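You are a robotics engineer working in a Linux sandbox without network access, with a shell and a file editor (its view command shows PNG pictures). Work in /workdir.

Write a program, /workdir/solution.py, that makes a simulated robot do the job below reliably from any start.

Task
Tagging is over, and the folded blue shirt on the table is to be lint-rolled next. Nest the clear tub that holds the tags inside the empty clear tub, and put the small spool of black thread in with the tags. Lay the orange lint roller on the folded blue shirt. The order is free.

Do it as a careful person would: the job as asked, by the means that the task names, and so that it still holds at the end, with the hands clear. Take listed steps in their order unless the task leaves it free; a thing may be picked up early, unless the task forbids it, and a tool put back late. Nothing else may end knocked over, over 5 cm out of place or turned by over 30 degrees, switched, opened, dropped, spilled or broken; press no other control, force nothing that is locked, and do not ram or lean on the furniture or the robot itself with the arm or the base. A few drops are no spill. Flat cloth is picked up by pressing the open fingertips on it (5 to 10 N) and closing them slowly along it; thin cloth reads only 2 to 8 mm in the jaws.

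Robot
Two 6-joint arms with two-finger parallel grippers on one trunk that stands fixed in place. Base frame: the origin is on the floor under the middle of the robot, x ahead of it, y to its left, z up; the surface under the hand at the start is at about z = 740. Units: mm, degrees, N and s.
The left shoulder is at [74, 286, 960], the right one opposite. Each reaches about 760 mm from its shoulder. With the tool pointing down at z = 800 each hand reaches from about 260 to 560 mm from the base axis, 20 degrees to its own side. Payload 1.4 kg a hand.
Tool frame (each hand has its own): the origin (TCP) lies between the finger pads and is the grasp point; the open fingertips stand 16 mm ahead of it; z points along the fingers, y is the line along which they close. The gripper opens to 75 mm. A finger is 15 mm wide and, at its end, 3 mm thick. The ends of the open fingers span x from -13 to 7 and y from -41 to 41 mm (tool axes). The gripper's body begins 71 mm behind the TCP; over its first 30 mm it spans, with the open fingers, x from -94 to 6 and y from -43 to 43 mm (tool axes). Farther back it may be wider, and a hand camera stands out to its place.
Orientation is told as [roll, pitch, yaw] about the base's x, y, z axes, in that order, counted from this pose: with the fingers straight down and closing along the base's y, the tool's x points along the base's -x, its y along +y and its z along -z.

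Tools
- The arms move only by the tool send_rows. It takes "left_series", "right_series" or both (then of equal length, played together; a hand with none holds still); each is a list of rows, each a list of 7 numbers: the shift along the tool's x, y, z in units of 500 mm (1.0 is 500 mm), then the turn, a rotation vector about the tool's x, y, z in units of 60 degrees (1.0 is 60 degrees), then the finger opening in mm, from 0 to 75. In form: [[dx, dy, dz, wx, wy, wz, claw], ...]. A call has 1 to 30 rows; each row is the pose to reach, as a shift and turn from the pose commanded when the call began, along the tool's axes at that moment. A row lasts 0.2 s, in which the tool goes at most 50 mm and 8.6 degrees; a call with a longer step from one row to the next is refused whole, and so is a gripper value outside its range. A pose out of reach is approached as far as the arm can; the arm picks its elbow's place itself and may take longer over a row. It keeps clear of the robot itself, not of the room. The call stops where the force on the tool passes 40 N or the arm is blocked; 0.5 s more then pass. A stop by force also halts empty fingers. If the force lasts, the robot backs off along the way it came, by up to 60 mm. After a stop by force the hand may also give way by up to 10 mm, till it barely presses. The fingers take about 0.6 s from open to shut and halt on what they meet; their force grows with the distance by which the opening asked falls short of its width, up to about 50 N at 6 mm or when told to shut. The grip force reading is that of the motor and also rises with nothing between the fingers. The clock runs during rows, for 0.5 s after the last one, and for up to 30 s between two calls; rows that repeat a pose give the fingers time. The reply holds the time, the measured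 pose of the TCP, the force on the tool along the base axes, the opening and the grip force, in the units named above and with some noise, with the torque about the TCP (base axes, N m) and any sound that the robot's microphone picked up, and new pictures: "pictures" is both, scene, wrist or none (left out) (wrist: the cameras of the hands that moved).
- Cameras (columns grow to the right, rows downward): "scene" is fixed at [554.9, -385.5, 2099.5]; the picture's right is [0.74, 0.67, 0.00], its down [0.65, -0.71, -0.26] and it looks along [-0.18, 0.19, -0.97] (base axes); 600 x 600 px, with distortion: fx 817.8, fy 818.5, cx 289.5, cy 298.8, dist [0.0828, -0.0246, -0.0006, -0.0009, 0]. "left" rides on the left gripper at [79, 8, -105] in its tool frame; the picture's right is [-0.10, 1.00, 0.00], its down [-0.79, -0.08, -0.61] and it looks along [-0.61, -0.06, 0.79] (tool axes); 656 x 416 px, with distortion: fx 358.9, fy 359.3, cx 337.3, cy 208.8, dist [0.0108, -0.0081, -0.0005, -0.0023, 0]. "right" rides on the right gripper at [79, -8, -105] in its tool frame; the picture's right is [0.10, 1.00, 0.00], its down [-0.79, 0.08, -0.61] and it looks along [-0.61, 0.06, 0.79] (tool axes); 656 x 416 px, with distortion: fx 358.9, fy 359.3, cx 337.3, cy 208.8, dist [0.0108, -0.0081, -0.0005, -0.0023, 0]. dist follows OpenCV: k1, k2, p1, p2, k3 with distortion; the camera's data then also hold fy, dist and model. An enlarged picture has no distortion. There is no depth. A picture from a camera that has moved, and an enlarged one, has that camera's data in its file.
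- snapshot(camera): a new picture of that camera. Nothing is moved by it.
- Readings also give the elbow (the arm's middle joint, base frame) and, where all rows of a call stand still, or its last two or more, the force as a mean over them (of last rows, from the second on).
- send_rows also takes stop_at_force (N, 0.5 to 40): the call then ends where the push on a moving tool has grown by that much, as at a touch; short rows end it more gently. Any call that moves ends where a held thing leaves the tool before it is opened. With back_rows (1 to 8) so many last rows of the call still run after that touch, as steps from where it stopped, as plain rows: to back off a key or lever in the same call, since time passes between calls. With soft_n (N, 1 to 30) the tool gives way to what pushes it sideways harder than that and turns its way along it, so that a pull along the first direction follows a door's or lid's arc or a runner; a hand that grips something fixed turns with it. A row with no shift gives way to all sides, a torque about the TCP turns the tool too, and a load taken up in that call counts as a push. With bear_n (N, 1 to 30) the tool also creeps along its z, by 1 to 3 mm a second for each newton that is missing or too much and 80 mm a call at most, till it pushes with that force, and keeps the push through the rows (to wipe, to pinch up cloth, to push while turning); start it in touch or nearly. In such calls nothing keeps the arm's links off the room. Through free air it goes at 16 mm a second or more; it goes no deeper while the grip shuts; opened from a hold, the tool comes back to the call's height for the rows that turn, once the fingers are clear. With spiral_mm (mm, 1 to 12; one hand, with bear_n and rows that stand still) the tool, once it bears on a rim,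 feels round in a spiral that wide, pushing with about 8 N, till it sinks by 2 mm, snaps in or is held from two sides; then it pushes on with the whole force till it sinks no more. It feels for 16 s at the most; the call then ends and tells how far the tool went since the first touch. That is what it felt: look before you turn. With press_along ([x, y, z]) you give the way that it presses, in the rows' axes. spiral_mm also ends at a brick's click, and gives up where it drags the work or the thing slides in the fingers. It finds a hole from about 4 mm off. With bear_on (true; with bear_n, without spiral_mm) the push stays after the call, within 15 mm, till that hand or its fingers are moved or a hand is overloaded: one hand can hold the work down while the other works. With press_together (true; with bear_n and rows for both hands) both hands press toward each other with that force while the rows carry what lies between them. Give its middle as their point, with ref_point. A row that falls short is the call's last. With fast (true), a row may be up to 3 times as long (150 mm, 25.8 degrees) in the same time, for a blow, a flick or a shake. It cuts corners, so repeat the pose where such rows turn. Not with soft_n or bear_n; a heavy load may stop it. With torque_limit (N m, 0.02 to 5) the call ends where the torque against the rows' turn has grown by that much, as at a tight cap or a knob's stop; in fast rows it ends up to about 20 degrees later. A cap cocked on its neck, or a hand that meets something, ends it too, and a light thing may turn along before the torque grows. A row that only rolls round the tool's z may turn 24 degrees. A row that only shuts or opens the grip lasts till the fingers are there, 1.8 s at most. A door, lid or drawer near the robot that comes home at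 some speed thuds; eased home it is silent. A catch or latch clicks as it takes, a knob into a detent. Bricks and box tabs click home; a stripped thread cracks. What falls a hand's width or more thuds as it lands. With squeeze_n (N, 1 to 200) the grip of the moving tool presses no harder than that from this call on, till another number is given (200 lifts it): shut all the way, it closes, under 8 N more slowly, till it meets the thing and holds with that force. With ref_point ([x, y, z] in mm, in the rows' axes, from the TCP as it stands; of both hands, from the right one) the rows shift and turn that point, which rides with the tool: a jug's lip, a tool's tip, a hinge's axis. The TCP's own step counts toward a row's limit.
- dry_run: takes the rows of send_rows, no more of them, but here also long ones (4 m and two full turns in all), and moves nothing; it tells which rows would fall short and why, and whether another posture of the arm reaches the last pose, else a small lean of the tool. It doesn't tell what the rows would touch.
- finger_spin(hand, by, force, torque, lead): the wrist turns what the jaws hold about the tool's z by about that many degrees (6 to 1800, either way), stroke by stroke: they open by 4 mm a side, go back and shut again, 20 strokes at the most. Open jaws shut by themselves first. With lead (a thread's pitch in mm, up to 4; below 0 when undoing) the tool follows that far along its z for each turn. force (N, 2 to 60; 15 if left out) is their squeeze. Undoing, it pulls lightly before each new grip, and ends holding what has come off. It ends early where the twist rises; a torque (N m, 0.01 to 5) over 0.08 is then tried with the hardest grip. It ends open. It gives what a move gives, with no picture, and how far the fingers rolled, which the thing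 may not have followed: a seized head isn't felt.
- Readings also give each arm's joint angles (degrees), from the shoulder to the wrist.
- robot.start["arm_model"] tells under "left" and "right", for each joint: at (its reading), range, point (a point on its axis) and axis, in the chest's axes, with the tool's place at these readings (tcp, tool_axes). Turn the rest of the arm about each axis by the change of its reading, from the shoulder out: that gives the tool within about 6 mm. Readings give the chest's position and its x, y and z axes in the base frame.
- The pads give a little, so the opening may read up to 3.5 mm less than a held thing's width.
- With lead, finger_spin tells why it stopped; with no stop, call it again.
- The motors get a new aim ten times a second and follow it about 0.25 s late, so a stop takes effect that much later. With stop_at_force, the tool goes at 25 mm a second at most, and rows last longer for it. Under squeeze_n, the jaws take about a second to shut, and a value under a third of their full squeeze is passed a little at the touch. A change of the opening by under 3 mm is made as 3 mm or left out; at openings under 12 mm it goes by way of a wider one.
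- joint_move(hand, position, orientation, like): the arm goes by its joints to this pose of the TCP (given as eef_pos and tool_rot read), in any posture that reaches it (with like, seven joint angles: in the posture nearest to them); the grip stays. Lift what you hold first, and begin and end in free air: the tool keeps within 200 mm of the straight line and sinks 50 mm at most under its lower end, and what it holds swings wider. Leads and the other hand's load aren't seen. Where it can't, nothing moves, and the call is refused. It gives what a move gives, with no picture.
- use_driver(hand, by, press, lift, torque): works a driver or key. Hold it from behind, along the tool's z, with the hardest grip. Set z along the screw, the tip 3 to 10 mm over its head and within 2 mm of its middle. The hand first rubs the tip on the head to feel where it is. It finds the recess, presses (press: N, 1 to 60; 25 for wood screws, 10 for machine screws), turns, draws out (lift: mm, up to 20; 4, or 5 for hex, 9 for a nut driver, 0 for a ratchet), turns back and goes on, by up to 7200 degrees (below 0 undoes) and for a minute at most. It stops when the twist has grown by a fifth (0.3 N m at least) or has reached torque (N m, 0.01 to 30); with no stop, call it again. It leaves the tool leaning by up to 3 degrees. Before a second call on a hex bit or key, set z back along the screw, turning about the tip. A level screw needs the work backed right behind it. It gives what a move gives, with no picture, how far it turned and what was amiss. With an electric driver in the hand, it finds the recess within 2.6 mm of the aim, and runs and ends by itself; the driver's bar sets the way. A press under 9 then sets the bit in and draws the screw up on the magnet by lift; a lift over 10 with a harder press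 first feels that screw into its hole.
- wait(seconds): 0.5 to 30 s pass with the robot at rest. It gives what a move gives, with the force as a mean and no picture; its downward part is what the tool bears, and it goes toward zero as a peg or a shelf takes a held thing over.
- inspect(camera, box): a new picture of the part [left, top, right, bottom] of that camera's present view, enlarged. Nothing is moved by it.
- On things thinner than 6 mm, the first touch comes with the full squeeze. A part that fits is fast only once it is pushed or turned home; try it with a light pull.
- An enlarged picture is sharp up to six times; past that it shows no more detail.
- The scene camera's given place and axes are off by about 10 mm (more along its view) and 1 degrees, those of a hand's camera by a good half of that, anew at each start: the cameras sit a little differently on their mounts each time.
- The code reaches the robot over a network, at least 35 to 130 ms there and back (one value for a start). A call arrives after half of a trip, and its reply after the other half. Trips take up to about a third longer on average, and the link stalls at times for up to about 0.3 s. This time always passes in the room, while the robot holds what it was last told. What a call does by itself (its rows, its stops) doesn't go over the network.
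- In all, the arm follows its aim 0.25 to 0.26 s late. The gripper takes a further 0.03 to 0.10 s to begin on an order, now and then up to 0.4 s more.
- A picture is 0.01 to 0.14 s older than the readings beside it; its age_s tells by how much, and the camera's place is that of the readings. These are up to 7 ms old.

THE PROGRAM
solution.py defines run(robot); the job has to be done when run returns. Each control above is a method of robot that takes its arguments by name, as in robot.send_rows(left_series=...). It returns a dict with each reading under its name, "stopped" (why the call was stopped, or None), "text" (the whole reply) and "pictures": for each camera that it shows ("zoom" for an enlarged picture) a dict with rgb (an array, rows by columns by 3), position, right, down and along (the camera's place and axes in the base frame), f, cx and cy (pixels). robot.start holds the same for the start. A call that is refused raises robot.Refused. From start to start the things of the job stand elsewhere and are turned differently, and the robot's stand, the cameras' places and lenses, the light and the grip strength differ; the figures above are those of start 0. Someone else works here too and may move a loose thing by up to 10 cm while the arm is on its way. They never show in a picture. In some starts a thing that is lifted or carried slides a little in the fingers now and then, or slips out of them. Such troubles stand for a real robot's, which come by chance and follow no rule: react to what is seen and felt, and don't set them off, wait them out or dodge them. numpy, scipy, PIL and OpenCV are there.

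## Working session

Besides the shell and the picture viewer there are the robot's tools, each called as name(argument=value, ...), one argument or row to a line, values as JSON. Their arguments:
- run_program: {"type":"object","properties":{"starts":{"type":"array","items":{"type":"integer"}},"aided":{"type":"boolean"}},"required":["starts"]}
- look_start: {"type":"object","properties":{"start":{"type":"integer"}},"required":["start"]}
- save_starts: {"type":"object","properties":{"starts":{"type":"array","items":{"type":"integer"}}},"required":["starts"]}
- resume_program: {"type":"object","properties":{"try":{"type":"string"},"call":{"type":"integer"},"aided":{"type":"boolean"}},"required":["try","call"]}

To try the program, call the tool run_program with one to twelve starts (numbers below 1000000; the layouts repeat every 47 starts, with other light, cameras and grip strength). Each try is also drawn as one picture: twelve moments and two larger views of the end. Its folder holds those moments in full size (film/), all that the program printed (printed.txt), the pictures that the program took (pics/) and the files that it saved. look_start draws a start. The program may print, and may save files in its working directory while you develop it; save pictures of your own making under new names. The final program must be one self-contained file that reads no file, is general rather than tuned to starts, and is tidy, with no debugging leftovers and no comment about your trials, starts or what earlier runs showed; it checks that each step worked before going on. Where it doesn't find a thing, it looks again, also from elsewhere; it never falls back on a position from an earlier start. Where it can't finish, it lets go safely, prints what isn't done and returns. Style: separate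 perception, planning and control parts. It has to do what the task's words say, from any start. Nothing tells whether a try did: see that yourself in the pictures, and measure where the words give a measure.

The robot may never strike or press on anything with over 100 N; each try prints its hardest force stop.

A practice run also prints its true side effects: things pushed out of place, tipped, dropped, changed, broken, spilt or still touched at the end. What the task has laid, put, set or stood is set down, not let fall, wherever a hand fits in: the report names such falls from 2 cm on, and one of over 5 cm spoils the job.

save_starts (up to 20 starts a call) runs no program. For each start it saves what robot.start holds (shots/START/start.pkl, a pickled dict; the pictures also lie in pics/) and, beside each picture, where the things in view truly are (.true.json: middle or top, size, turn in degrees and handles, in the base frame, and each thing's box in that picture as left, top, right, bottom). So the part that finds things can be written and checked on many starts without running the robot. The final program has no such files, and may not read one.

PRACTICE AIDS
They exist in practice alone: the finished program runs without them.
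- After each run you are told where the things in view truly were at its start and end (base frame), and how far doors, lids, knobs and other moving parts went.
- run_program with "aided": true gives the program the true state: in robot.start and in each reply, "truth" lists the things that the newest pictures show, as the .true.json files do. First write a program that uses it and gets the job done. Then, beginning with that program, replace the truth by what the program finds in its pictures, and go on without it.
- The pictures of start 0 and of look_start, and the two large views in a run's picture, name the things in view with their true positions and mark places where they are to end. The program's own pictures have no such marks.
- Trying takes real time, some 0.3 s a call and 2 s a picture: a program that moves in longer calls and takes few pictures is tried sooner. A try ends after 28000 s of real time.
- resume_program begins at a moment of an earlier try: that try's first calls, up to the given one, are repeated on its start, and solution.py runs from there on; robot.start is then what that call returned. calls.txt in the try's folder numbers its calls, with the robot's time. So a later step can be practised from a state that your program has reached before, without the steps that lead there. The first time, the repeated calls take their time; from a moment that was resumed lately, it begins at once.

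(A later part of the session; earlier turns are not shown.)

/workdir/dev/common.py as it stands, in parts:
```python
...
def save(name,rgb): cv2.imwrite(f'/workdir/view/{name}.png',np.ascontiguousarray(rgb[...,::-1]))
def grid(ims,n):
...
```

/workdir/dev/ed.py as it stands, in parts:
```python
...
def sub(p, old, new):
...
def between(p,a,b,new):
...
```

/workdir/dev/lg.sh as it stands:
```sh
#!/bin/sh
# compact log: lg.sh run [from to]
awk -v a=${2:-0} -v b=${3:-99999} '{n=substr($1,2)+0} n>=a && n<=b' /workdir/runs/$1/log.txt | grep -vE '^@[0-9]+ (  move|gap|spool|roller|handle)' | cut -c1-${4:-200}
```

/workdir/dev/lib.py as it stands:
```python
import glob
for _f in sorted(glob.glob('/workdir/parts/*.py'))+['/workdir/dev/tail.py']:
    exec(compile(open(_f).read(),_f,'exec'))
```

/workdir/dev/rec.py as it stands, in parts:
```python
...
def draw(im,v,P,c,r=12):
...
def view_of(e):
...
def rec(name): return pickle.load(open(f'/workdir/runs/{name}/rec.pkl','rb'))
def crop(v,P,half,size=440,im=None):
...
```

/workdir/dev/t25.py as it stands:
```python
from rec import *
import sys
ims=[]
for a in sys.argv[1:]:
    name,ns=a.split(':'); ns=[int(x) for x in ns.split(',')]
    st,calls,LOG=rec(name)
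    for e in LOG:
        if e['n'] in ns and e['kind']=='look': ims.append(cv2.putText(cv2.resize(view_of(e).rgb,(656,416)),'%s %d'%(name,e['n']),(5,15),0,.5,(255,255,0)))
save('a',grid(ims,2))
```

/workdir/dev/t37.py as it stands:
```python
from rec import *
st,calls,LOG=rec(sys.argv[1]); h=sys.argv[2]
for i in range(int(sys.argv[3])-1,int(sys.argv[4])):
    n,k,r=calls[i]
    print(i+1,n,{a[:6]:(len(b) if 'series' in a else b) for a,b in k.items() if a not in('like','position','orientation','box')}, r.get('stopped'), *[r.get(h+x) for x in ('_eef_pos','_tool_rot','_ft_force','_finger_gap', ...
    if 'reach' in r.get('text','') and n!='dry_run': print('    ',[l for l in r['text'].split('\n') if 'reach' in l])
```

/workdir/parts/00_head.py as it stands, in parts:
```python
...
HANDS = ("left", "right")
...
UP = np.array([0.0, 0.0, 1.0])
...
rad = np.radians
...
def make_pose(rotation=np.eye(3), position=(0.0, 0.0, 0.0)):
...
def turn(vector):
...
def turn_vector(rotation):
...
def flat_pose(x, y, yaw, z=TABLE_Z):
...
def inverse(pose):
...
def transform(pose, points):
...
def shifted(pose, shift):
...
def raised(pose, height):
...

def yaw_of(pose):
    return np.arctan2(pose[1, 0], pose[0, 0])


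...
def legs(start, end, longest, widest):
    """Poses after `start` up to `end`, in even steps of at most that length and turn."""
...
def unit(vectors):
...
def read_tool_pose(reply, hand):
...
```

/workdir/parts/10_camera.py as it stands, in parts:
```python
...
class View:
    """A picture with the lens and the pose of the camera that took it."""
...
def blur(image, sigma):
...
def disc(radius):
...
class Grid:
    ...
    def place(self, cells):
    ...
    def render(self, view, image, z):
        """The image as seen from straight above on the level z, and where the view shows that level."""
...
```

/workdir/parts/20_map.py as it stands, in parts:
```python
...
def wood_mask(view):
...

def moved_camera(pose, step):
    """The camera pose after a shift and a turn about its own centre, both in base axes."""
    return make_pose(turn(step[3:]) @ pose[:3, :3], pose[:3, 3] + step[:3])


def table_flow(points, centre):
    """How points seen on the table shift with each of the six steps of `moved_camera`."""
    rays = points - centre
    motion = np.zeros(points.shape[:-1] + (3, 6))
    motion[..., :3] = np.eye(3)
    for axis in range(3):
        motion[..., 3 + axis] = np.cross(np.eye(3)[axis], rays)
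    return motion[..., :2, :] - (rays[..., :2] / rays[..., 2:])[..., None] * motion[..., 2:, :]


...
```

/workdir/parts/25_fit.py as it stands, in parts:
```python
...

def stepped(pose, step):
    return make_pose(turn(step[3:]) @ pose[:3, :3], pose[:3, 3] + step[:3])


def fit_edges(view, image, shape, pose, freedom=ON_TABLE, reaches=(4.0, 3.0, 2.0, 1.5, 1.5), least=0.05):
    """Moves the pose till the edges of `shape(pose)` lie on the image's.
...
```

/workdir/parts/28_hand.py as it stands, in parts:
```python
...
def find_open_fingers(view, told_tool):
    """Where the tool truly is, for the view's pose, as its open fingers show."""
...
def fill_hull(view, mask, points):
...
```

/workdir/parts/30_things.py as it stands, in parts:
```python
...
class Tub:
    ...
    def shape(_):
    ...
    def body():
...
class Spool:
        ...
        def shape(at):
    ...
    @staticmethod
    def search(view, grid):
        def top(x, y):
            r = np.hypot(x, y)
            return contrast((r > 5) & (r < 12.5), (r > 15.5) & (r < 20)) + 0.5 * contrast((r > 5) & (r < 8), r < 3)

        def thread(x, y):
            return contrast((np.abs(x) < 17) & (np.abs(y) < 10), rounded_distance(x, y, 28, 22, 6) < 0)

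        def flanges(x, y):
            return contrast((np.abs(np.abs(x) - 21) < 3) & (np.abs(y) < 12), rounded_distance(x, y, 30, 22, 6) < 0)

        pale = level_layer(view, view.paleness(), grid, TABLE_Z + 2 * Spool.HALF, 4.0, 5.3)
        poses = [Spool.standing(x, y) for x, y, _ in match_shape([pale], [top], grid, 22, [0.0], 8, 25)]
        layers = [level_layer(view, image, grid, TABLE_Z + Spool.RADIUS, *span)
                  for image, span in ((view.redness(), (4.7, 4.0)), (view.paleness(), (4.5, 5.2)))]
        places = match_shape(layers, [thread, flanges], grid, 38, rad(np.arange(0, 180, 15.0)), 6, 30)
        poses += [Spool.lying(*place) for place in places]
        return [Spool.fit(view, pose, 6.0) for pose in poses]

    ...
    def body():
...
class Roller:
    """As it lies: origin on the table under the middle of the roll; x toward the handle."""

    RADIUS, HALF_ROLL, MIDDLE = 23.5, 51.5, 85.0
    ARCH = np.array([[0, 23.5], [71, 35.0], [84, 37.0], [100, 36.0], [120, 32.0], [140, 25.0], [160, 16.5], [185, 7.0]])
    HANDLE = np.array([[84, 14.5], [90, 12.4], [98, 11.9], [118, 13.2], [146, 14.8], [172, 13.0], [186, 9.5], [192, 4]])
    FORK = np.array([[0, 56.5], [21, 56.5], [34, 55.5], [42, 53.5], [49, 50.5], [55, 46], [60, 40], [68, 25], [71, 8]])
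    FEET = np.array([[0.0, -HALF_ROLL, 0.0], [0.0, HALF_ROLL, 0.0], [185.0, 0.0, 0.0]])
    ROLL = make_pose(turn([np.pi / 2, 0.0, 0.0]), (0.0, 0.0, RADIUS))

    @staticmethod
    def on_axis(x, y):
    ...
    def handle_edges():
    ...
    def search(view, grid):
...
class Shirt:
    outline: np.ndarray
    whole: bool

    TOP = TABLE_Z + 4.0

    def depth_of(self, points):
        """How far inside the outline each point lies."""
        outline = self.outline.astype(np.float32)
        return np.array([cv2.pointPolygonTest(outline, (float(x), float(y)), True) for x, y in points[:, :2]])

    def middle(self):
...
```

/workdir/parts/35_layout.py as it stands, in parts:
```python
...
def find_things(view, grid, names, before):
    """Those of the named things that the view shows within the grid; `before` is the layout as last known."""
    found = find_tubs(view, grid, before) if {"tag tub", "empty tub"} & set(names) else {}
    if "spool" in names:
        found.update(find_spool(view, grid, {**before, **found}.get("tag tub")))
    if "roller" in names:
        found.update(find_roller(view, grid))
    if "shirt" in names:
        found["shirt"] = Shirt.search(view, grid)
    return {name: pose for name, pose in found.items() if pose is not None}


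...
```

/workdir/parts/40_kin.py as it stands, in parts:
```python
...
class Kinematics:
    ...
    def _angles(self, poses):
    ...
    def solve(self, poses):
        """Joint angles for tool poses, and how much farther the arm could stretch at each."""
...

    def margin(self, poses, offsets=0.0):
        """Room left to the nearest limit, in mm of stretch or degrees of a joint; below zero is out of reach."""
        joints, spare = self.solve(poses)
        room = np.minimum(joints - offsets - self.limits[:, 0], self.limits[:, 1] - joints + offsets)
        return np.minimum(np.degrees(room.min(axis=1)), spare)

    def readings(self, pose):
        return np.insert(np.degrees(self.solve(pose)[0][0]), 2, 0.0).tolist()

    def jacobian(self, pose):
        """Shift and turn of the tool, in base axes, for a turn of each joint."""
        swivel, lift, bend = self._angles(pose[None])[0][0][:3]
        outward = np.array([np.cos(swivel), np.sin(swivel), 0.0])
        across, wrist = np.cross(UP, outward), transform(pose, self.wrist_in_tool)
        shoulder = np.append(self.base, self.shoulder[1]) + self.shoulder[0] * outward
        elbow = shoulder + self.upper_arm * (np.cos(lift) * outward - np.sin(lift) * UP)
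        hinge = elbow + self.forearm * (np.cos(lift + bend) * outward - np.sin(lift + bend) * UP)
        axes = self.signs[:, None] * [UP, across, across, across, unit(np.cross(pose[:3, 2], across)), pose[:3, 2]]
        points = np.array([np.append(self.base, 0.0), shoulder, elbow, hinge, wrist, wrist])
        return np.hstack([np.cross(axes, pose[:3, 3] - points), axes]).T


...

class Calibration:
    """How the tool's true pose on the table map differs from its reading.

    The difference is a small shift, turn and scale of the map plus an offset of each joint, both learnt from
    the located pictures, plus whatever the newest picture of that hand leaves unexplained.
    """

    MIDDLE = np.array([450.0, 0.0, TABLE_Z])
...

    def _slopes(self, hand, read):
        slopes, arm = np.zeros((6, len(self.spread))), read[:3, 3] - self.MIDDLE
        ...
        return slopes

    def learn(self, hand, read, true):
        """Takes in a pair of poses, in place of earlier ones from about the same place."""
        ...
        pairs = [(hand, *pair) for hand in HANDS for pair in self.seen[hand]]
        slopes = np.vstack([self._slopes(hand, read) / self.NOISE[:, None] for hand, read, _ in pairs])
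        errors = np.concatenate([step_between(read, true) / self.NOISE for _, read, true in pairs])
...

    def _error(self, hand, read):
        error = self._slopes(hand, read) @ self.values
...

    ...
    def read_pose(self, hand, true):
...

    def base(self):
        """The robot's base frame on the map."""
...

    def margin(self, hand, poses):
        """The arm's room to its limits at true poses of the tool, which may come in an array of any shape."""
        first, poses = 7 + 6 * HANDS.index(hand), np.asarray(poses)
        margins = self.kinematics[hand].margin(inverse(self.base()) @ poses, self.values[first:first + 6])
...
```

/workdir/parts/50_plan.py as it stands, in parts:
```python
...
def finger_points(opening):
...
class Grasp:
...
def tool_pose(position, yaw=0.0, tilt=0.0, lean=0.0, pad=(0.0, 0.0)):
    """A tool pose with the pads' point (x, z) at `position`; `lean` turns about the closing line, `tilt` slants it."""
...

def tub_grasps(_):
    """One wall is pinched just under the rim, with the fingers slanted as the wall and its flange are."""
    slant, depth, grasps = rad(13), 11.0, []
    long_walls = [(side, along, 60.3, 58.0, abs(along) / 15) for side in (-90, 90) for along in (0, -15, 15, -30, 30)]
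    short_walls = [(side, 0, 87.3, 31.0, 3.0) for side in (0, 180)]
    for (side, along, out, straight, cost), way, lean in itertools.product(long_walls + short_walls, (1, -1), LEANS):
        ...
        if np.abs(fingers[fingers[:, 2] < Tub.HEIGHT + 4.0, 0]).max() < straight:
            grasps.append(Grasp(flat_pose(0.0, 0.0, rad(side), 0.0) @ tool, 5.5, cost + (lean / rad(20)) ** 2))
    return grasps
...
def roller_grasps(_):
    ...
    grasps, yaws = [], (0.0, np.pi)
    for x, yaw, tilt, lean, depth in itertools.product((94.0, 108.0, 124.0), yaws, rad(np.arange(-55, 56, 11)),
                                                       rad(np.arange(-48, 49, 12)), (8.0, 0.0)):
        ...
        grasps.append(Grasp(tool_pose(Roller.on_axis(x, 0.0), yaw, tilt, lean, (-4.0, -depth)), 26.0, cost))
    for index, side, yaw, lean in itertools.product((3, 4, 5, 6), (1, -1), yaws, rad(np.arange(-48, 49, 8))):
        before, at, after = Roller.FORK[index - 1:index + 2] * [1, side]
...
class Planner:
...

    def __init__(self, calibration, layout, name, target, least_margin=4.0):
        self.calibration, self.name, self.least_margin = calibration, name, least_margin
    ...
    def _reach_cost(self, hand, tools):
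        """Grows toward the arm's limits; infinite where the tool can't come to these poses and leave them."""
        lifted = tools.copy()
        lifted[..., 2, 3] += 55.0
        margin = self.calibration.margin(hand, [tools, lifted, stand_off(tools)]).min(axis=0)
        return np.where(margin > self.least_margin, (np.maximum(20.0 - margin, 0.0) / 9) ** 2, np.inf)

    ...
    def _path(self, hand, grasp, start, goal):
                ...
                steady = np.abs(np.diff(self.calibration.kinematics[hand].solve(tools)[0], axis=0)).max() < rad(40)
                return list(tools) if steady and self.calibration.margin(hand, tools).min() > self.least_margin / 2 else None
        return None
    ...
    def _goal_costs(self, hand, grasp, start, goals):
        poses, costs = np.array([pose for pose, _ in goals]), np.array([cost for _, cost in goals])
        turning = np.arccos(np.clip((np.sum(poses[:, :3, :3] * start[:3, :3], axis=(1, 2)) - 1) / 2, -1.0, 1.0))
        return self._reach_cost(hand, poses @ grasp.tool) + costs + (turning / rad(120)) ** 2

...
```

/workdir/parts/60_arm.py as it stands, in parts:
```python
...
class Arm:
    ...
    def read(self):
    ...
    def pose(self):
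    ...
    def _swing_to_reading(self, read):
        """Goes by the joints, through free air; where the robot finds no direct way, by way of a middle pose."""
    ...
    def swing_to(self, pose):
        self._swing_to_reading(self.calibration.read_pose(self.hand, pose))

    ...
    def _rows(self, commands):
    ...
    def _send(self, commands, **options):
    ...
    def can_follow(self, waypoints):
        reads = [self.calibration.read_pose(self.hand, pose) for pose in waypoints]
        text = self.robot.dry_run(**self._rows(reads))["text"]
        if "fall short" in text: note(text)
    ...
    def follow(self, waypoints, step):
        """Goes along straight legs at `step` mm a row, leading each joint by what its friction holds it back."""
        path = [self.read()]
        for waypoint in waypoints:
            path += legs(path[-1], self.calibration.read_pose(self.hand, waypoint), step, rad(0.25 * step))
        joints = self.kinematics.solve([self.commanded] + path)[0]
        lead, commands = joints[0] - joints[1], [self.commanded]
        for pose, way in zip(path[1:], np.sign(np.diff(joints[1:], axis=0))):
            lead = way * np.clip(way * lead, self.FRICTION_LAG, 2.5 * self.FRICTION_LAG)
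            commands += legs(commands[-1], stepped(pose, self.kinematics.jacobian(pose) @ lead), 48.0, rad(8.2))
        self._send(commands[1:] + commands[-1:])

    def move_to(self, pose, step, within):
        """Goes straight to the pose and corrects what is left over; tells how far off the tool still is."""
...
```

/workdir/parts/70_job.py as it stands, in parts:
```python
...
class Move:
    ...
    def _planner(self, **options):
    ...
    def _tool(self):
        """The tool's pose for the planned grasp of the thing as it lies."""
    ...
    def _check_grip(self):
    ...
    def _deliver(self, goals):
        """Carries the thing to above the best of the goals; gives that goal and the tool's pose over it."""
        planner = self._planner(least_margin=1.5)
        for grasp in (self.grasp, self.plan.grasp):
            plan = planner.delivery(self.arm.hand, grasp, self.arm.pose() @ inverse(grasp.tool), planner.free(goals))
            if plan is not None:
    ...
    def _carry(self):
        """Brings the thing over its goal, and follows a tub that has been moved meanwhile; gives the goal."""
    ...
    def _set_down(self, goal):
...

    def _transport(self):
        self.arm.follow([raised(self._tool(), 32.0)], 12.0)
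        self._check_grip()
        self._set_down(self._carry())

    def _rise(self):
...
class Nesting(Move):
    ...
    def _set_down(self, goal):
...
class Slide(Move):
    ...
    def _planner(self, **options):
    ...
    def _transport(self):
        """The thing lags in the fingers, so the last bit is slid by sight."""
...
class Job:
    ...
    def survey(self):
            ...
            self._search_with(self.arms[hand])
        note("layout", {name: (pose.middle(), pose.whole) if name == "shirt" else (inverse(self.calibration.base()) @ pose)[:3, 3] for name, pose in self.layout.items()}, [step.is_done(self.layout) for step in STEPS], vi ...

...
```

```bash
cd /workdir/dev; python3 t37.py 012_start9 right 141 160; python3 t25.py 012_start9:121,144,152,173,181 012_start5:92; python3 - <<'E'
from rec import *
ims=[]
for name in ('012_start9','012_start5'):
    st,calls,LOG=rec(name)
    for e in LOG:
        if e['kind']=='layout' and e['n']>100:
            v=view_of(e); im=v.rgb.copy(); L=e['layout']
            o=L['shirt']; draw(im,v,np.c_[o,np.full(len(o),744.)],(255,0,0),40); draw(im,v,transform(L['roller'],Roller.FEET),(0,255,0),50)
            ims.append(crop(v,np.r_[o.mean(0),744],190,430,im))
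save('b',grid(ims,4))
E
```

```text
141 snapshot {'camera': 'right'} None
142 dry_run {'right_': 8} None
143 send_rows {'right_': 4} None [467.8, -483.1, 824.7] [-0.5, -0.9, -12.0] [0.5, -1.8, 2.0] 75.0 [-23.0, 55.5, 0.0, 58.3, 65.2, 90.3, -10.9]
144 snapshot {'camera': 'right'} None
145 send_rows {'right_': 1} None [467.7, -483.2, 824.6] [-0.5, -0.9, -12.0] [0.3, 0.0, 1.9] 50.0 [-23.0, 55.5, 0.0, 58.3, 65.2, 90.3, -11.0]
146 send_rows {'right_': 3} None [469.2, -482.5, 797.1] [-0.3, -0.3, -12.0] [-0.3, -0.6, 2.1] 50.0 [-22.9, 58.4, 0.0, 59.4, 61.9, 90.2, -10.9]
147 send_rows {'right_': 4} None [470.2, -486.9, 764.0] [-0.7, -0.6, -12.2] [1.3, -0.3, 2.2] 50.0 [-23.2, 61.4, 0.0, 61.2, 56.6, 90.6, -11.0]
148 send_rows {'right_': 2} None [468.0, -483.3, 760.9] [-0.6, -0.3, -12.1] [5.1, -1.1, -1.3] 50.0 [-22.9, 61.2, 0.0, 62.4, 56.0, 90.5, -10.9]
149 send_rows {'right_': 2} None [469.3, -485.2, 764.1] [-0.3, -0.7, -12.3] [6.7, -2.4, -2.3] 50.0 [-23.2, 61.1, 0.0, 61.8, 56.5, 90.2, -10.9]
150 send_rows {'right_': 1, 'squeez': 200.0} None [470.8, -484.3, 765.3] [-0.2, -0.9, -12.0] [1.5, -1.1, -0.6] 25.7 [-23.1, 61.0, 0.0, 61.7, 56.3, 90.0, -11.1]
151 send_rows {'right_': 4} None [468.4, -483.3, 791.1] [-0.5, 0.0, -11.9] [1.4, 0.0, -3.5] 25.8 [-22.9, 59.0, 0.0, 59.5, 61.4, 90.5, -11.0]
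152 snapshot {'camera': 'right'} None
153 send_rows {'right_': 4} None [434.8, -472.6, 795.8] [-0.1, -0.2, -22.2] [-0.4, 0.6, -1.4] 25.8 [-24.4, 49.9, 0.0, 75.7, 54.2, 90.1, -2.3]
154 send_rows {'right_': 2} None [436.4, -474.9, 794.8] [-0.5, -0.7, -22.1] [-3.2, 2.4, -0.5] 25.8 [-24.5, 50.0, 0.0, 75.8, 53.6, 90.5, -2.4]
155 send_rows {'right_': 4} None [437.2, -476.4, 767.4] [-0.2, -0.8, -22.2] [0.5, 0.1, 1.9] 25.8 [-24.7, 52.9, 0.0, 77.0, 49.3, 90.1, -2.5]
156 send_rows {'right_': 1} None [435.6, -475.7, 765.1] [-0.2, -0.7, -22.2] [0.3, -0.3, 1.7] 50.0 [-24.7, 52.9, 0.0, 77.6, 48.8, 90.1, -2.6]
157 send_rows {'right_': 5} None [435.7, -474.0, 824.5] [0.0, -0.2, -22.1] [-1.1, 0.2, -2.1] 50.0 [-24.6, 47.8, 0.0, 72.6, 59.4, 90.0, -2.5]
158 send_rows {'right_': 3} None [436.9, -476.2, 875.3] [-0.2, -0.9, -22.2] [2.3, -1.1, -2.5] 75.0 [-24.7, 44.7, 0.0, 66.2, 68.2, 90.2, -2.5]
159 joint_move {'hand': 'right'} None [160.8, -573.9, 988.5] [-0.5, -0.2, -69.6] [2.5, -6.6, 2.7] 75.0 [-69.5, 13.8, 0.0, 87.1, 78.9, 90.5, 0.0]
160 inspect {'camera': 'scene'} None
```

View /workdir/view/a.png

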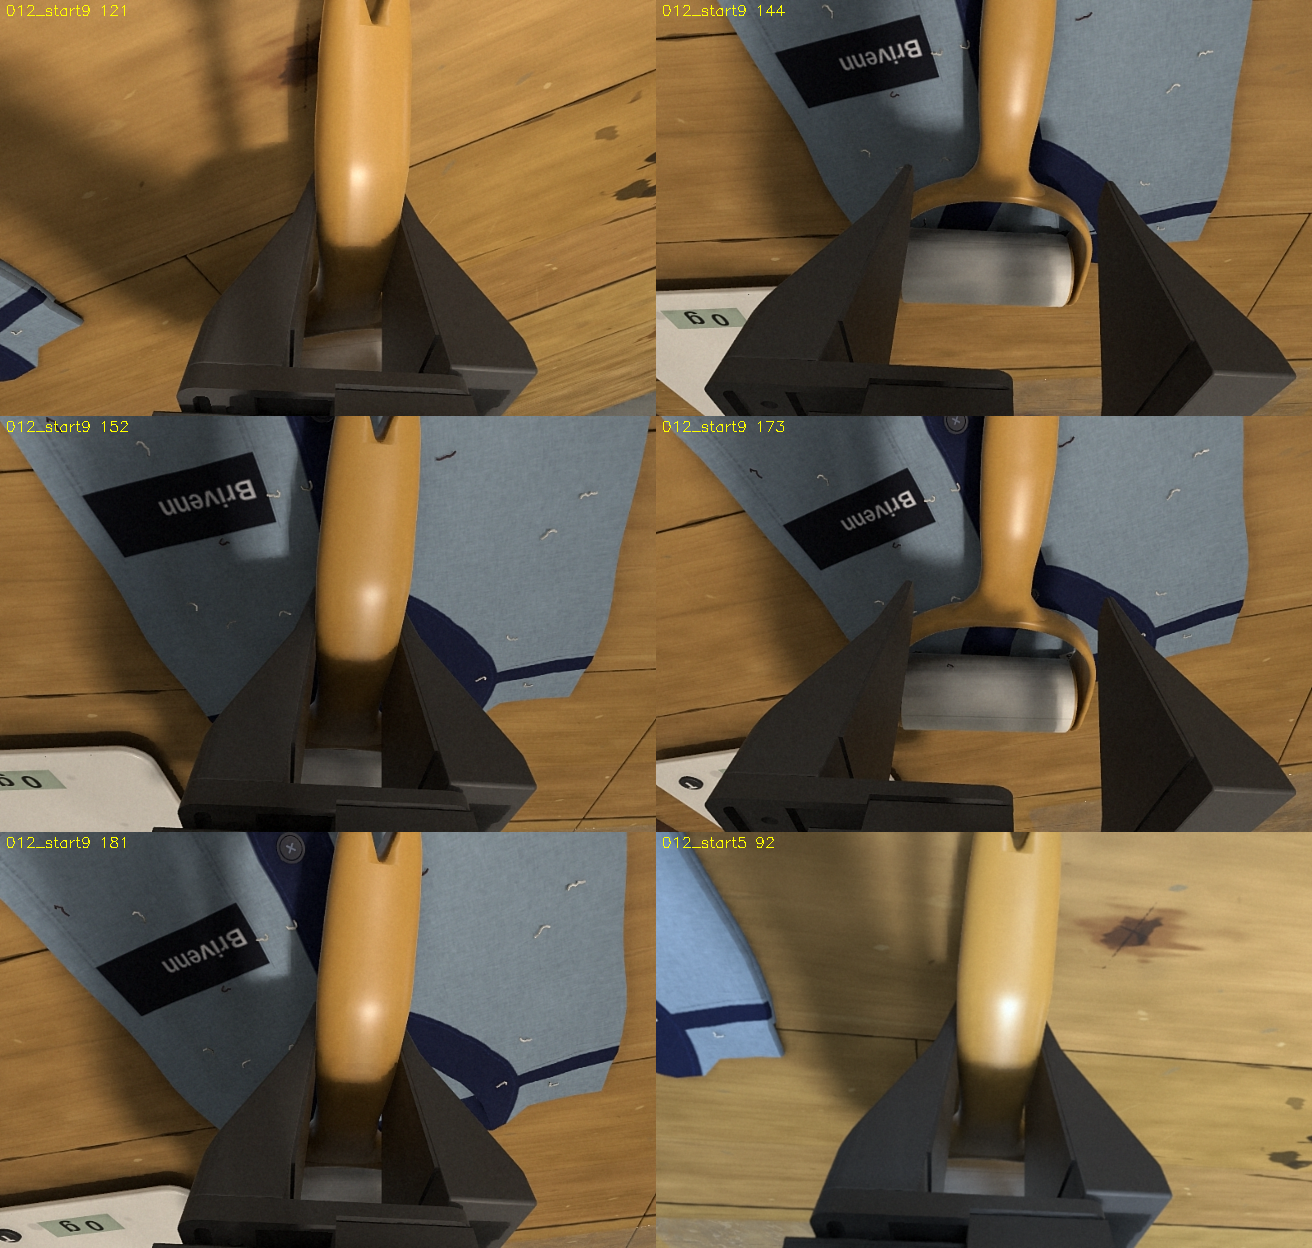

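View /workdir/view/b.png

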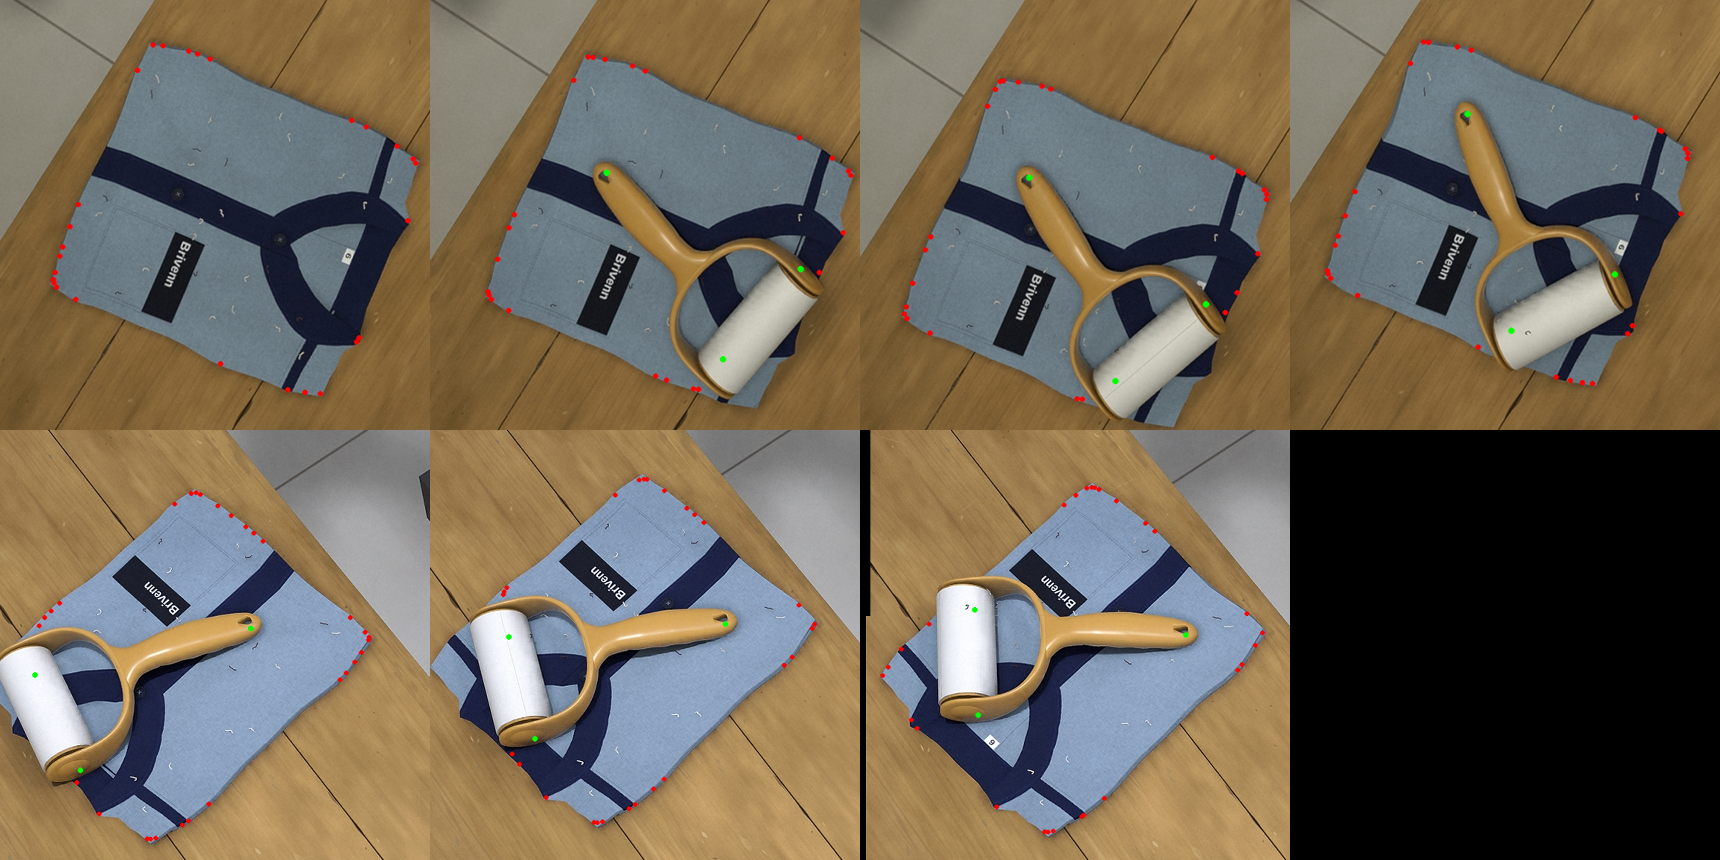

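```bash
cd /workdir/dev; python3 - <<'E'
from rec import *
ims=[]
for name,hand,pairs in (('012_start9','right',((144,152),(173,181))),('012_start5','right',((85,92),))):
    st,calls,LOG=rec(name)
    told=inverse(View(st['pictures'][hand]).read_pose)@read_tool_pose(st,hand)
    E={e['n']:e for e in LOG if e['kind']=='look'}
    for a,b in pairs:
        v=view_of(E[a]); v.blocked[:]=0
        mount=inverse(v.pose)@find_open_fingers(v,v.pose@told).pose
        v=view_of(E[a])
        L=[e for e in LOG if e['kind']=='layout' and e['n']<a][-1]['layout']
        im=v.rgb.copy(); draw(im,v,transform(L['roller'],np.vstack([Roller.handle_edges().points,Roller.body()])),(0,255,0),16); ims.append(im)
        w=view_of(E[b]); tool=w.pose@mount
        g=tool_pose(Roller.on_axis(94.,0.),0.,0.,0.,(-4.,-8.))
        g=g if (L['roller']@g)[:3,0]@tool[:3,0]>0 else tool_pose(Roller.on_axis(94.,0.),np.pi,0.,0.,(-4.,-8.))
        im=w.rgb.copy(); draw(im,w,transform(tool@inverse(g),np.vstack([Roller.handle_edges().points,Roller.body()])),(0,255,0),16)
        for x in (160,170,180,190): draw(im,w,transform(tool@inverse(g),Roller.on_axis(np.array([x]),0.)+[0,0,9]),(255,0,0),32)
        ims.append(im)
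save('a',grid(ims,2))
E
```

```text
(no output)
```

View /workdir/view/a.png

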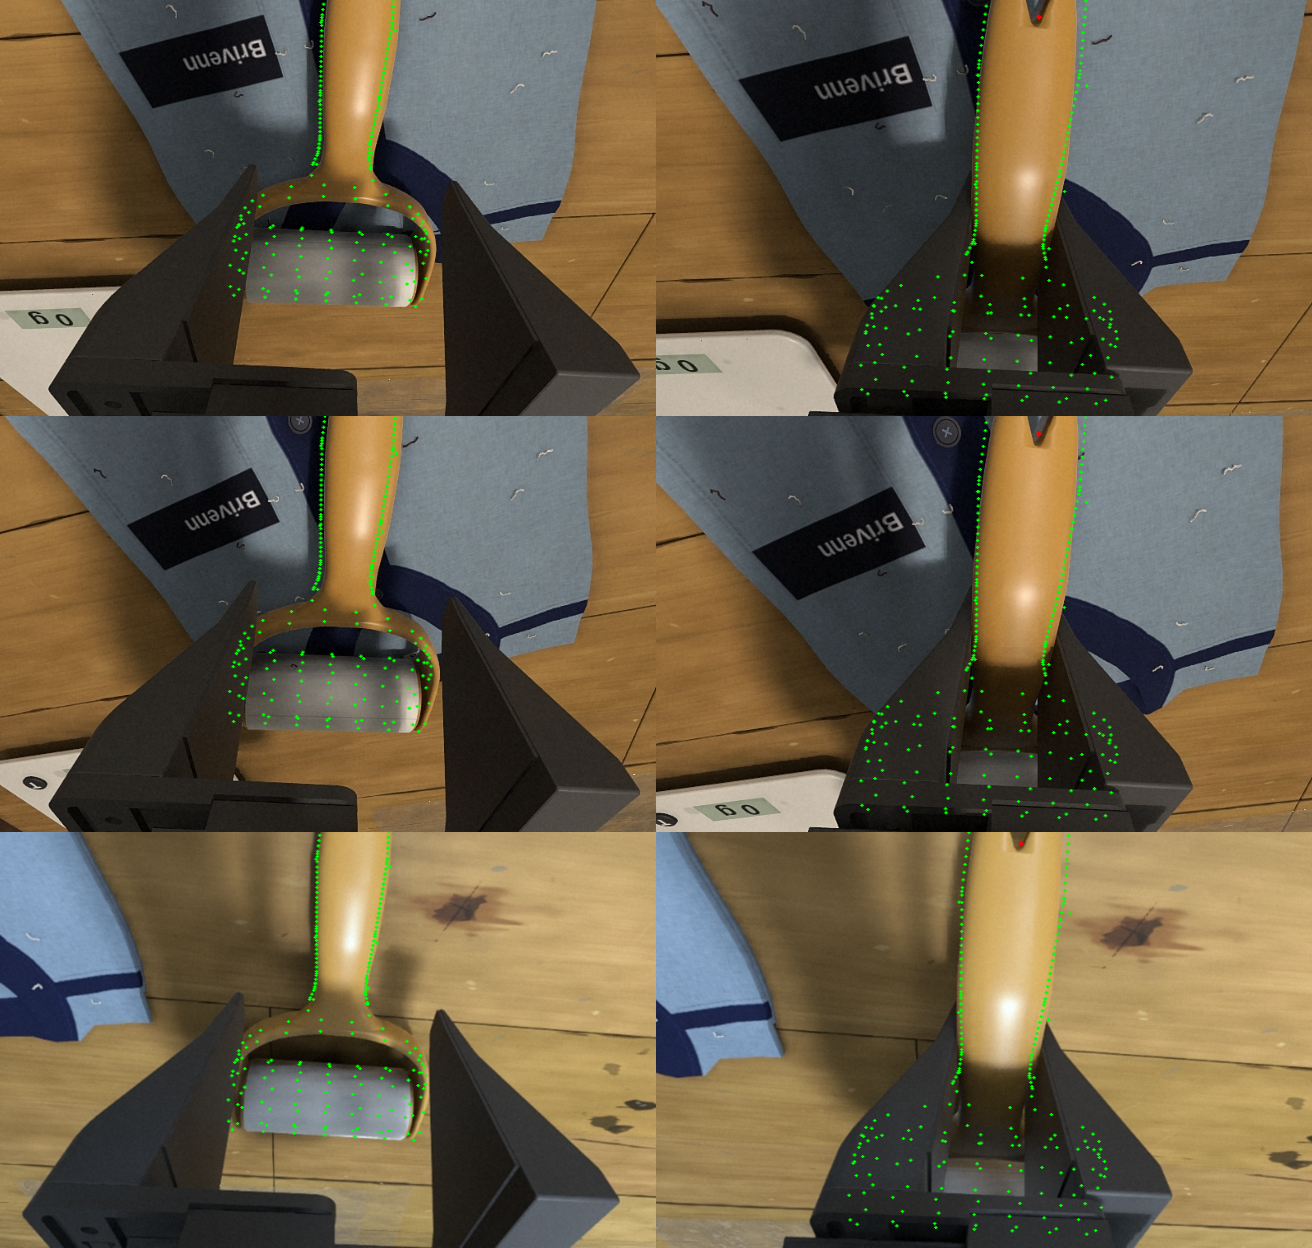

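```bash
cd /workdir/dev; grep -h ' held ' ../runs/01[012]*/log.txt | tr -d '[]' | awk '{printf "%.0f/%s ", sqrt($6*$6+$7*$7+$8*$8), $9}'; echo; python3 - <<'E'
from ed import *
sub('25_fit.py','''def stepped(pose, step):
    return make_pose(turn(step[3:]) @ pose[:3, :3], pose[:3, 3] + step[:3])


''','')
sub('00_head.py','''def yaw_of(pose):''','''def stepped(poses, steps):
    """Each pose after a shift and a turn about its own origin, both in base axes."""
    moved = np.array(poses, float)
    moved[..., :3, :3] = turn(steps[..., 3:]) @ moved[..., :3, :3]
    moved[..., :3, 3] += steps[..., :3]
    return moved


def step_between(start, end):
    return np.concatenate([end[:3, 3] - start[:3, 3], turn_vector(end[:3, :3] @ start[:3, :3].T)])


def angles_to(poses, pose):
    return np.arccos(np.clip((np.sum(poses[:, :3, :3] * pose[:3, :3], axis=(1, 2)) - 1) / 2, -1.0, 1.0))


def yaw_of(pose):''')
between('20_map.py','def moved_camera(','def table_flow','')
s=open('20_map.py').read().replace('moved_camera','stepped'); open('20_map.py','w').write(s)
sub('20_map.py','shift with each of the six steps of `stepped`.','shift with each of the six parts of a step of the camera.')
between('40_kin.py','    def margin(self, poses, offsets','    def readings','''    def margin(self, poses):
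        """Room left to the nearest limit, in mm of stretch or degrees of a joint; below zero is out of reach."""
        joints, spare = self.solve(poses)
        room = np.minimum(joints - self.limits[:, 0], self.limits[:, 1] - joints)
        return np.minimum(np.degrees(room.min(axis=1)), spare)

    def within_reach(self, pose):
        """The pose, drawn toward the arm's base and down if it lies just out of reach."""
        inward = unit(np.append(self.base - pose[:2, 3], 0.0)) - 0.5 * UP
        poses = np.array([shifted(pose, distance * inward) for distance in np.arange(25.0)])
        return poses[np.argmax(self.margin(poses) > 1.5)]

''')
between('40_kin.py','    def jacobian(','class Calibration','''    def jacobians(self, poses):
        """At each pose: the shift and turn of the tool, in base axes, for a turn of each joint."""
        swivel, lift, bend = self._angles(poses)[0].T[:3, :, None]
        outward, tool_z = np.hstack([np.cos(swivel), np.sin(swivel), 0 * swivel]), poses[:, :3, 2]
        across, wrist = np.cross(UP, outward), poses[:, :3, :3] @ self.wrist_in_tool + poses[:, :3, 3]
        foot = np.append(self.base, self.shoulder[1]) + 0 * outward
        shoulder = foot + self.shoulder[0] * outward
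        elbow = shoulder + self.upper_arm * (np.cos(lift) * outward - np.sin(lift) * UP)
        hinge = elbow + self.forearm * (np.cos(lift + bend) * outward - np.sin(lift + bend) * UP)
        axes = np.stack([UP + 0 * outward, across, across, across, unit(np.cross(tool_z, across)), tool_z], axis=1)
        arms = poses[:, None, :3, 3] - np.stack([foot, shoulder, elbow, hinge, wrist, wrist], axis=1)
        return np.concatenate([np.cross(axes, arms), axes], axis=2).transpose(0, 2, 1) * self.signs


''')
between('40_kin.py','    def _slopes(','    def learn','''    def _slopes(self, hand, reads):
        reads = reads.reshape(-1, 4, 4)
        slopes, arms = np.zeros((len(reads), 6, len(self.spread))), reads[:, :3, 3] - self.MIDDLE
        slopes[:, :, :6] = np.eye(6)
        slopes[:, :3, 3:6] = np.cross(arms[:, None], np.eye(3)).transpose(0, 2, 1) * -1.0
        slopes[:, :3, 6] = arms
        first = 7 + 6 * HANDS.index(hand)
        slopes[:, :, first:first + 6] = self.kinematics[hand].jacobians(reads)
        return slopes

''')
sub('40_kin.py','np.cross(arms[:, None], np.eye(3)).transpose(0, 2, 1) * -1.0','np.cross(arms[:, None], np.eye(3))')
sub('40_kin.py','self._slopes(hand, read) / self.NOISE[:, None]','self._slopes(hand, read)[0] / self.NOISE[:, None]')
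between('40_kin.py','    def _error(','    def base(','''    def _errors(self, hand, reads):
        errors = self._slopes(hand, reads) @ self.values
        if self.seen[hand]:
            then, true = self.seen[hand][-1]
            remoteness = (np.sum((reads[:, :3, 3] - then[:3, 3]) ** 2, axis=1) / 300.0 ** 2
                          + (angles_to(reads, then) / rad(70)) ** 2)
            errors += np.exp(-remoteness)[:, None] * (step_between(then, true) - self._slopes(hand, then) @ self.values)
        return errors

    def true_pose(self, hand, read):
        return stepped(read, self._errors(hand, read[None])[0])

    def read_poses(self, hand, trues, rounds=3):
        trues = np.asarray(trues).reshape(-1, 4, 4)
        reads = inverse(self.base()) @ trues
        for _ in range(rounds):
            reads = stepped(trues, -self._errors(hand, reads))
        return reads

''')
between('40_kin.py','        first, poses = 7 + 6 * HANDS.index(hand), np.asarray(poses)',None,'''        return self.kinematics[hand].margin(self.read_poses(hand, poses, 1)).reshape(np.shape(poses)[:-2])
''')
sub('60_arm.py','self._swing_to_reading(self.calibration.read_pose(self.hand, pose))','self._swing_to_reading(self.calibration.read_poses(self.hand, pose)[0])')
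sub('60_arm.py','''        reads = [self.calibration.read_pose(self.hand, pose) for pose in waypoints]
        text = self.robot.dry_run(**self._rows(reads))["text"]''','''        text = self.robot.dry_run(**self._rows(self.calibration.read_poses(self.hand, waypoints)))["text"]''')
between('60_arm.py','        path = [self.read()]','    def move_to','''        path = [self.read()]
        for waypoint in self.calibration.read_poses(self.hand, waypoints):
            path += legs(path[-1], self.kinematics.within_reach(waypoint), step, rad(0.25 * step))
        joints, jacobians = self.kinematics.solve([self.commanded] + path)[0], self.kinematics.jacobians(np.array(path))
        lead, commands = joints[0] - joints[1], [self.commanded]
        for pose, jacobian, way in zip(path[1:], jacobians[1:], np.sign(np.diff(joints[1:], axis=0))):
            lead = way * np.clip(way * lead, self.FRICTION_LAG, 2.5 * self.FRICTION_LAG)
            commands += legs(commands[-1], self.kinematics.within_reach(stepped(pose, jacobian @ lead)), 48.0, rad(8.2))
        self._send(commands[1:] + commands[-1:])

''')
sub('50_plan.py','''        turning = np.arccos(np.clip((np.sum(poses[:, :3, :3] * start[:3, :3], axis=(1, 2)) - 1) / 2, -1.0, 1.0))
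        return self._reach_cost(hand, poses @ grasp.tool) + costs + (turning / rad(120)) ** 2''','''        return self._reach_cost(hand, poses @ grasp.tool) + costs + (angles_to(poses, start) / rad(120)) ** 2''')
sub('50_plan.py','lifted[..., 2, 3] += 55.0','lifted[..., 2, 3] += 75.0 if self.target else 45.0')
sub('50_plan.py','(np.maximum(20.0 - margin, 0.0) / 9) ** 2','(np.maximum(18.0 - margin, 0.0) / 8) ** 2')
sub('50_plan.py','least_margin=4.0','least_margin=3.0')
sub('50_plan.py','return list(tools) if steady and self.calibration.margin(hand, tools).min() > self.least_margin / 2 else None','in_reach = self.calibration.margin(hand, tools).min() > self.least_margin - 1.0\n                return list(tools) if steady and in_reach else None')
# grasps
sub('50_plan.py','def tub_grasps(_):','def tub_grasps(pose):')
sub('50_plan.py','''    """One wall is pinched just under the rim, with the fingers slanted as the wall and its flange are."""''','''    """One wall is pinched just under the rim, with the fingers slanted as the wall and its flange are.

    What lies in a leaning tub has slid to its low end, so a pinch toward the high end costs more.
    """''')
sub('50_plan.py','''            grasps.append(Grasp(flat_pose(0.0, 0.0, rad(side), 0.0) @ tool, 5.5, cost + (lean / rad(20)) ** 2))''','''            wall = flat_pose(0.0, 0.0, rad(side), 0.0)
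            uphill = max(along * (pose @ wall)[2, 0], 0.0)
            grasps.append(Grasp(wall @ tool, 5.5, cost + (lean / rad(20)) ** 2 + uphill))''')
between('50_plan.py','    for x, yaw, tilt, lean, depth in itertools.product((94.0','    for index, side','''    for x, yaw, tilt, lean, depth in itertools.product((94.0, 104.0, 114.0, 124.0), yaws, rad(np.arange(-55, 56, 11)),
                                                       rad(np.arange(-48, 49, 12)), (8.0, 0.0)):
        cost = (tilt / rad(35)) ** 2 + (lean / rad(30)) ** 2 + (x - 94.0) / 20 + (8.0 - depth) / 8
        grasp = Grasp(tool_pose(Roller.on_axis(x, 0.0), yaw, tilt, lean, (-4.0, -depth)), 26.0, cost)
        fingers = transform(grasp.tool, finger_points(grasp.width))
        if fingers[fingers[:, 2] < 50.0, 0].min() > Roller.NECK:
            grasps.append(grasp)
''')
sub('30_things.py','RADIUS, HALF_ROLL, MIDDLE = 23.5, 51.5, 85.0','RADIUS, HALF_ROLL, NECK, MIDDLE = 23.5, 51.5, 81.0, 85.0')
# shirt
between('30_things.py','''    def search(view, grid):
        """The large blue''',None,'''    def search(view, grid, roller):
        """The large blue patch with dark trim that has the most table round it; the roller may lie across it."""
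        cover = np.zeros_like(view.blocked)
        if roller is not None:
            fill_hull(view, cover, transform(roller, Roller.body()))
        layers, seen = grid.render(view, np.dstack([blur(view.log_rgb, 1.5), wood_mask(view), cover]), Shirt.TOP)
        white, green = layers[..., 2] - layers[..., 0], layers[..., 1] - layers[..., 0]
        covered = layers[..., 4] > 0.5
        blue = cv2.morphologyEx((seen & ~covered & (white > 0.11) & (green < 0.24)).astype(np.uint8), cv2.MORPH_OPEN, disc(2))
        count, labels = cv2.connectedComponents(cv2.morphologyEx(blue | covered, cv2.MORPH_CLOSE, disc(14 / grid.step)))
        best, best_wood = None, 0.3
        for cells in filter(len, (np.argwhere((labels == label) & (blue > 0)) for label in range(1, count))):
            hull = cv2.convexHull(cells[:, ::-1].astype(np.int32))
            if not 25000 < cv2.contourArea(hull) * grid.step ** 2 < 80000:
                continue
            patch = cv2.fillConvexPoly(np.zeros_like(blue), hull, 1)
            around = cv2.dilate(patch, disc(16 / grid.step)) > patch
            wood = float(np.mean(layers[..., 3][around & seen] > 0.5))
            if wood > best_wood and np.mean(white[patch > 0] > 0.38) > 0.03:
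                best, best_wood = Shirt(grid.place(hull[:, 0])), wood
        return best
''')
sub('30_things.py','''    outline: np.ndarray
    whole: bool
''','''    outline: np.ndarray
''')
sub('35_layout.py','Shirt.search(view, grid)','Shirt.search(view, grid, found.get("roller"))')
sub('70_job.py','(pose.middle(), pose.whole)','pose.middle()')
# delivery
between('70_job.py','        planner = self._planner(least_margin=1.5)','            plan = planner.delivery','''        for margin, grasp in itertools.product((1.5, -10.0), (self.grasp, self.plan.grasp)):
            planner = self._planner(least_margin=margin)
''')
sub('70_job.py','''    def _transport(self):
        self.arm.follow([raised(self._tool(), 32.0)], 12.0)
        self._check_grip()
        self._set_down(self._carry())
''','''    def _transport(self):
        self.arm.follow([raised(self._tool(), 32.0)], 12.0)
        self._check_grip()
        self._set_down(self._carry())
''')
E
grep -n 'whole\|read_pose\b\|read_pose(\|jacobian(' ../parts/*.py lay.py; cat lay.py
```

```text
0/0.71 1/0.76 2/0.79 2/0.90 1/0.84 2/0.90 1/0.70 0/0.74 0/0.79 0/0.81 1/0.82 1/0.98 1/0.98 1/0.97 0/0.78 1/0.73 1/0.87 1/0.80 1/0.75 2/0.80 4/0.72 5/0.79 1/0.79 8/0.77 8/0.77 8/0.72 3/0.88 4/0.94 4/0.91 4/0.95 2/0.81 3/0.86 3/0.83 3/0.80 2/0.88 2/0.86 2/0.89 1/0.98 1/0.99 1/0.94 2/0.99 3/0.99 2/0.64 13/0.41 17/0.38 7/0.42 17/0.43 17/0.40 18/0.45 2/0.64 1/0.87 1/0.88 0/0.73 0/0.86 2/0.94 0/thing 0/row 3/0.87 3/0.84 20/0.41 3/0.66 4/0.61 4/0.61 5/0.58 3/0.68 2/0.66 2/0.73 3/0.70 
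../parts/10_camera.py:16:        self.read_pose = make_pose(Rotation.from_matrix(axes).as_matrix(), picture["position"])
../parts/10_camera.py:17:        self.pose, self.located = self.read_pose, False
../parts/10_camera.py:101:    whole = View(dict(pictures[0], rgb=rgb, f=focal, cx=-low[0], cy=-low[1]))
../parts/10_camera.py:102:    whole.blocked[weights < 0.5] = 1
../parts/10_camera.py:103:    return whole
../parts/35_layout.py:131:        """A part of the picture; its upper left corner is given in shares of the whole."""
../parts/60_arm.py:23:        self.told_mount = inverse(View(robot.start["pictures"][hand]).read_pose) @ self.read()
from rec import *
def true_layout(s):
    T=truth(s); L={}
    for n,k in (('tag tub','tag tub'),('empty tub','lower plastic tub')): L[n]=flat_pose(*T[k]['centre'][:2],rad(T[k]['yaw']))
    L['spool']=Spool.standing(*T['thread spool']['centre'][:2]); t=T['lint roller']; L['roller']=flat_pose(*t['centre'][:2],rad(t['yaw']-90))@flat_pose(-86,0,0,0)
    c=np.array(T['folded blue shirt']['centre'][:2]); L['shirt']=Shirt(c+rounded_outline(125,110,15,0,24)[0][:,:2]@turn([0,0,-.35])[:2,:2].T,True)
    return L
```

```bash
cd /workdir/dev; sed -i 's/\.T,True)/.T)/' lay.py; grep -l ' held .* 0\.3[0-9] ' ../runs/012*/log.txt; ./lg.sh 012_start38 40 95 150 | grep -v 'tubs\|layout\|pair'; python3 t25.py 012_start38:$(grep ' held ' ../runs/012_start38/log.txt | awk '{n=substr($1,2)+0; printf "%s%d", s, n; s=","}')
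```

```text
../runs/012_start38/log.txt
@45 plan tag tub left Nesting False 4.3 5.5 tilt 41.7 [442.1 -114.7 796.1] [526.5 122.0 756.0] (871.0 872.0 872.0 872.0 872.0)
@47 look left 0.90 [-0.4 3.6 -4.3] 1.54 2
@47 confirm tag tub [0.5 -0.5 0.0] 1.00 0.91 0.50
@50 look left 0.76 [1.5 -0.5 0.2] 0.47 3
@50 confirm tag tub [-0.4 1.0 0.0] 1.00 0.85 0.56
@56 look left 0.70 [1.0 1.5 -1.1] 0.24 3
@56 held [-0.3 -0.3 0.2] [1.5 -0.1 -0.7] 0.64 0.51
@57 lookout [-150.0 30.0 12.0]
@60 look left 0.00 [0.0 0.0 0.0] 0.00 3
@60 held [-0.1 1.6 0.5] [12.7 0.4 -1.0] 0.41 0.52
@60 confirm empty tub [-5.9 8.5 0.0] 1.00 0.39 0.62
@61 look scene
@61 confirm empty tub [0.3 0.4 0.0] 0.00 0.97 0.77
@63 look left 0.87 [1.9 4.7 5.8] 0.49 3
@63 held [-0.1 2.7 0.7] [17.1 0.4 -0.5] 0.38 0.56
@66 down [9.8 -0.5 20.2] 4.4 (-9.0 1.50 5.9)
@67 down [12.7 -1.3 17.9] 4.4 (-3.8 1.30 7.1)
@68 look left 0.69 [-0.2 0.5 3.1] 0.27 3
@68 held [-0.5 -2.0 0.5] [-5.1 4.6 -0.7] 0.42 0.47
@68 seated False [16.3 -2.4 19.1] 3.9
@70 look left 0.86 [-0.1 -0.4 -4.0] 0.38 3
@70 held [-0.4 3.0 0.0] [16.6 2.5 0.3] 0.43 0.52
@71 lookout [-150.0 30.0 12.0]
@74 look left 0.00 [0.0 0.0 0.0] 0.00 3
@74 held [0.2 3.3 0.3] [17.2 -1.8 -0.2] 0.40 0.57
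@74 confirm empty tub [6.7 -0.7 0.0] 1.50 0.82 0.60
@76 look left 0.88 [0.2 1.0 1.3] 0.31 3
@76 held [-0.4 2.9 0.7] [17.4 2.0 -0.2] 0.45 0.53
@80 down [1.7 -1.7 3.0] 4.4 (0.70 1.00 2.30)
@81 down [4.3 -0.3 1.0] 4.4 (7.1 -0.20 3.7)
@82 look left 0.62 [-1.6 -1.9 1.5] 0.15 3
@82 held [-0.6 0.5 0.1] [-1.0 -1.6 0.3] 0.64 0.51
@82 seated True [0.7 -1.0 2.7] 0.55
@95 plan roller right Move False 6.8 5.0 tilt 40.0 [655.9 -230.2 779.2] [356.7 -540.5 744.0] (811.0 811.0 811.0 811.0 811.0 811.0 811.0)
```

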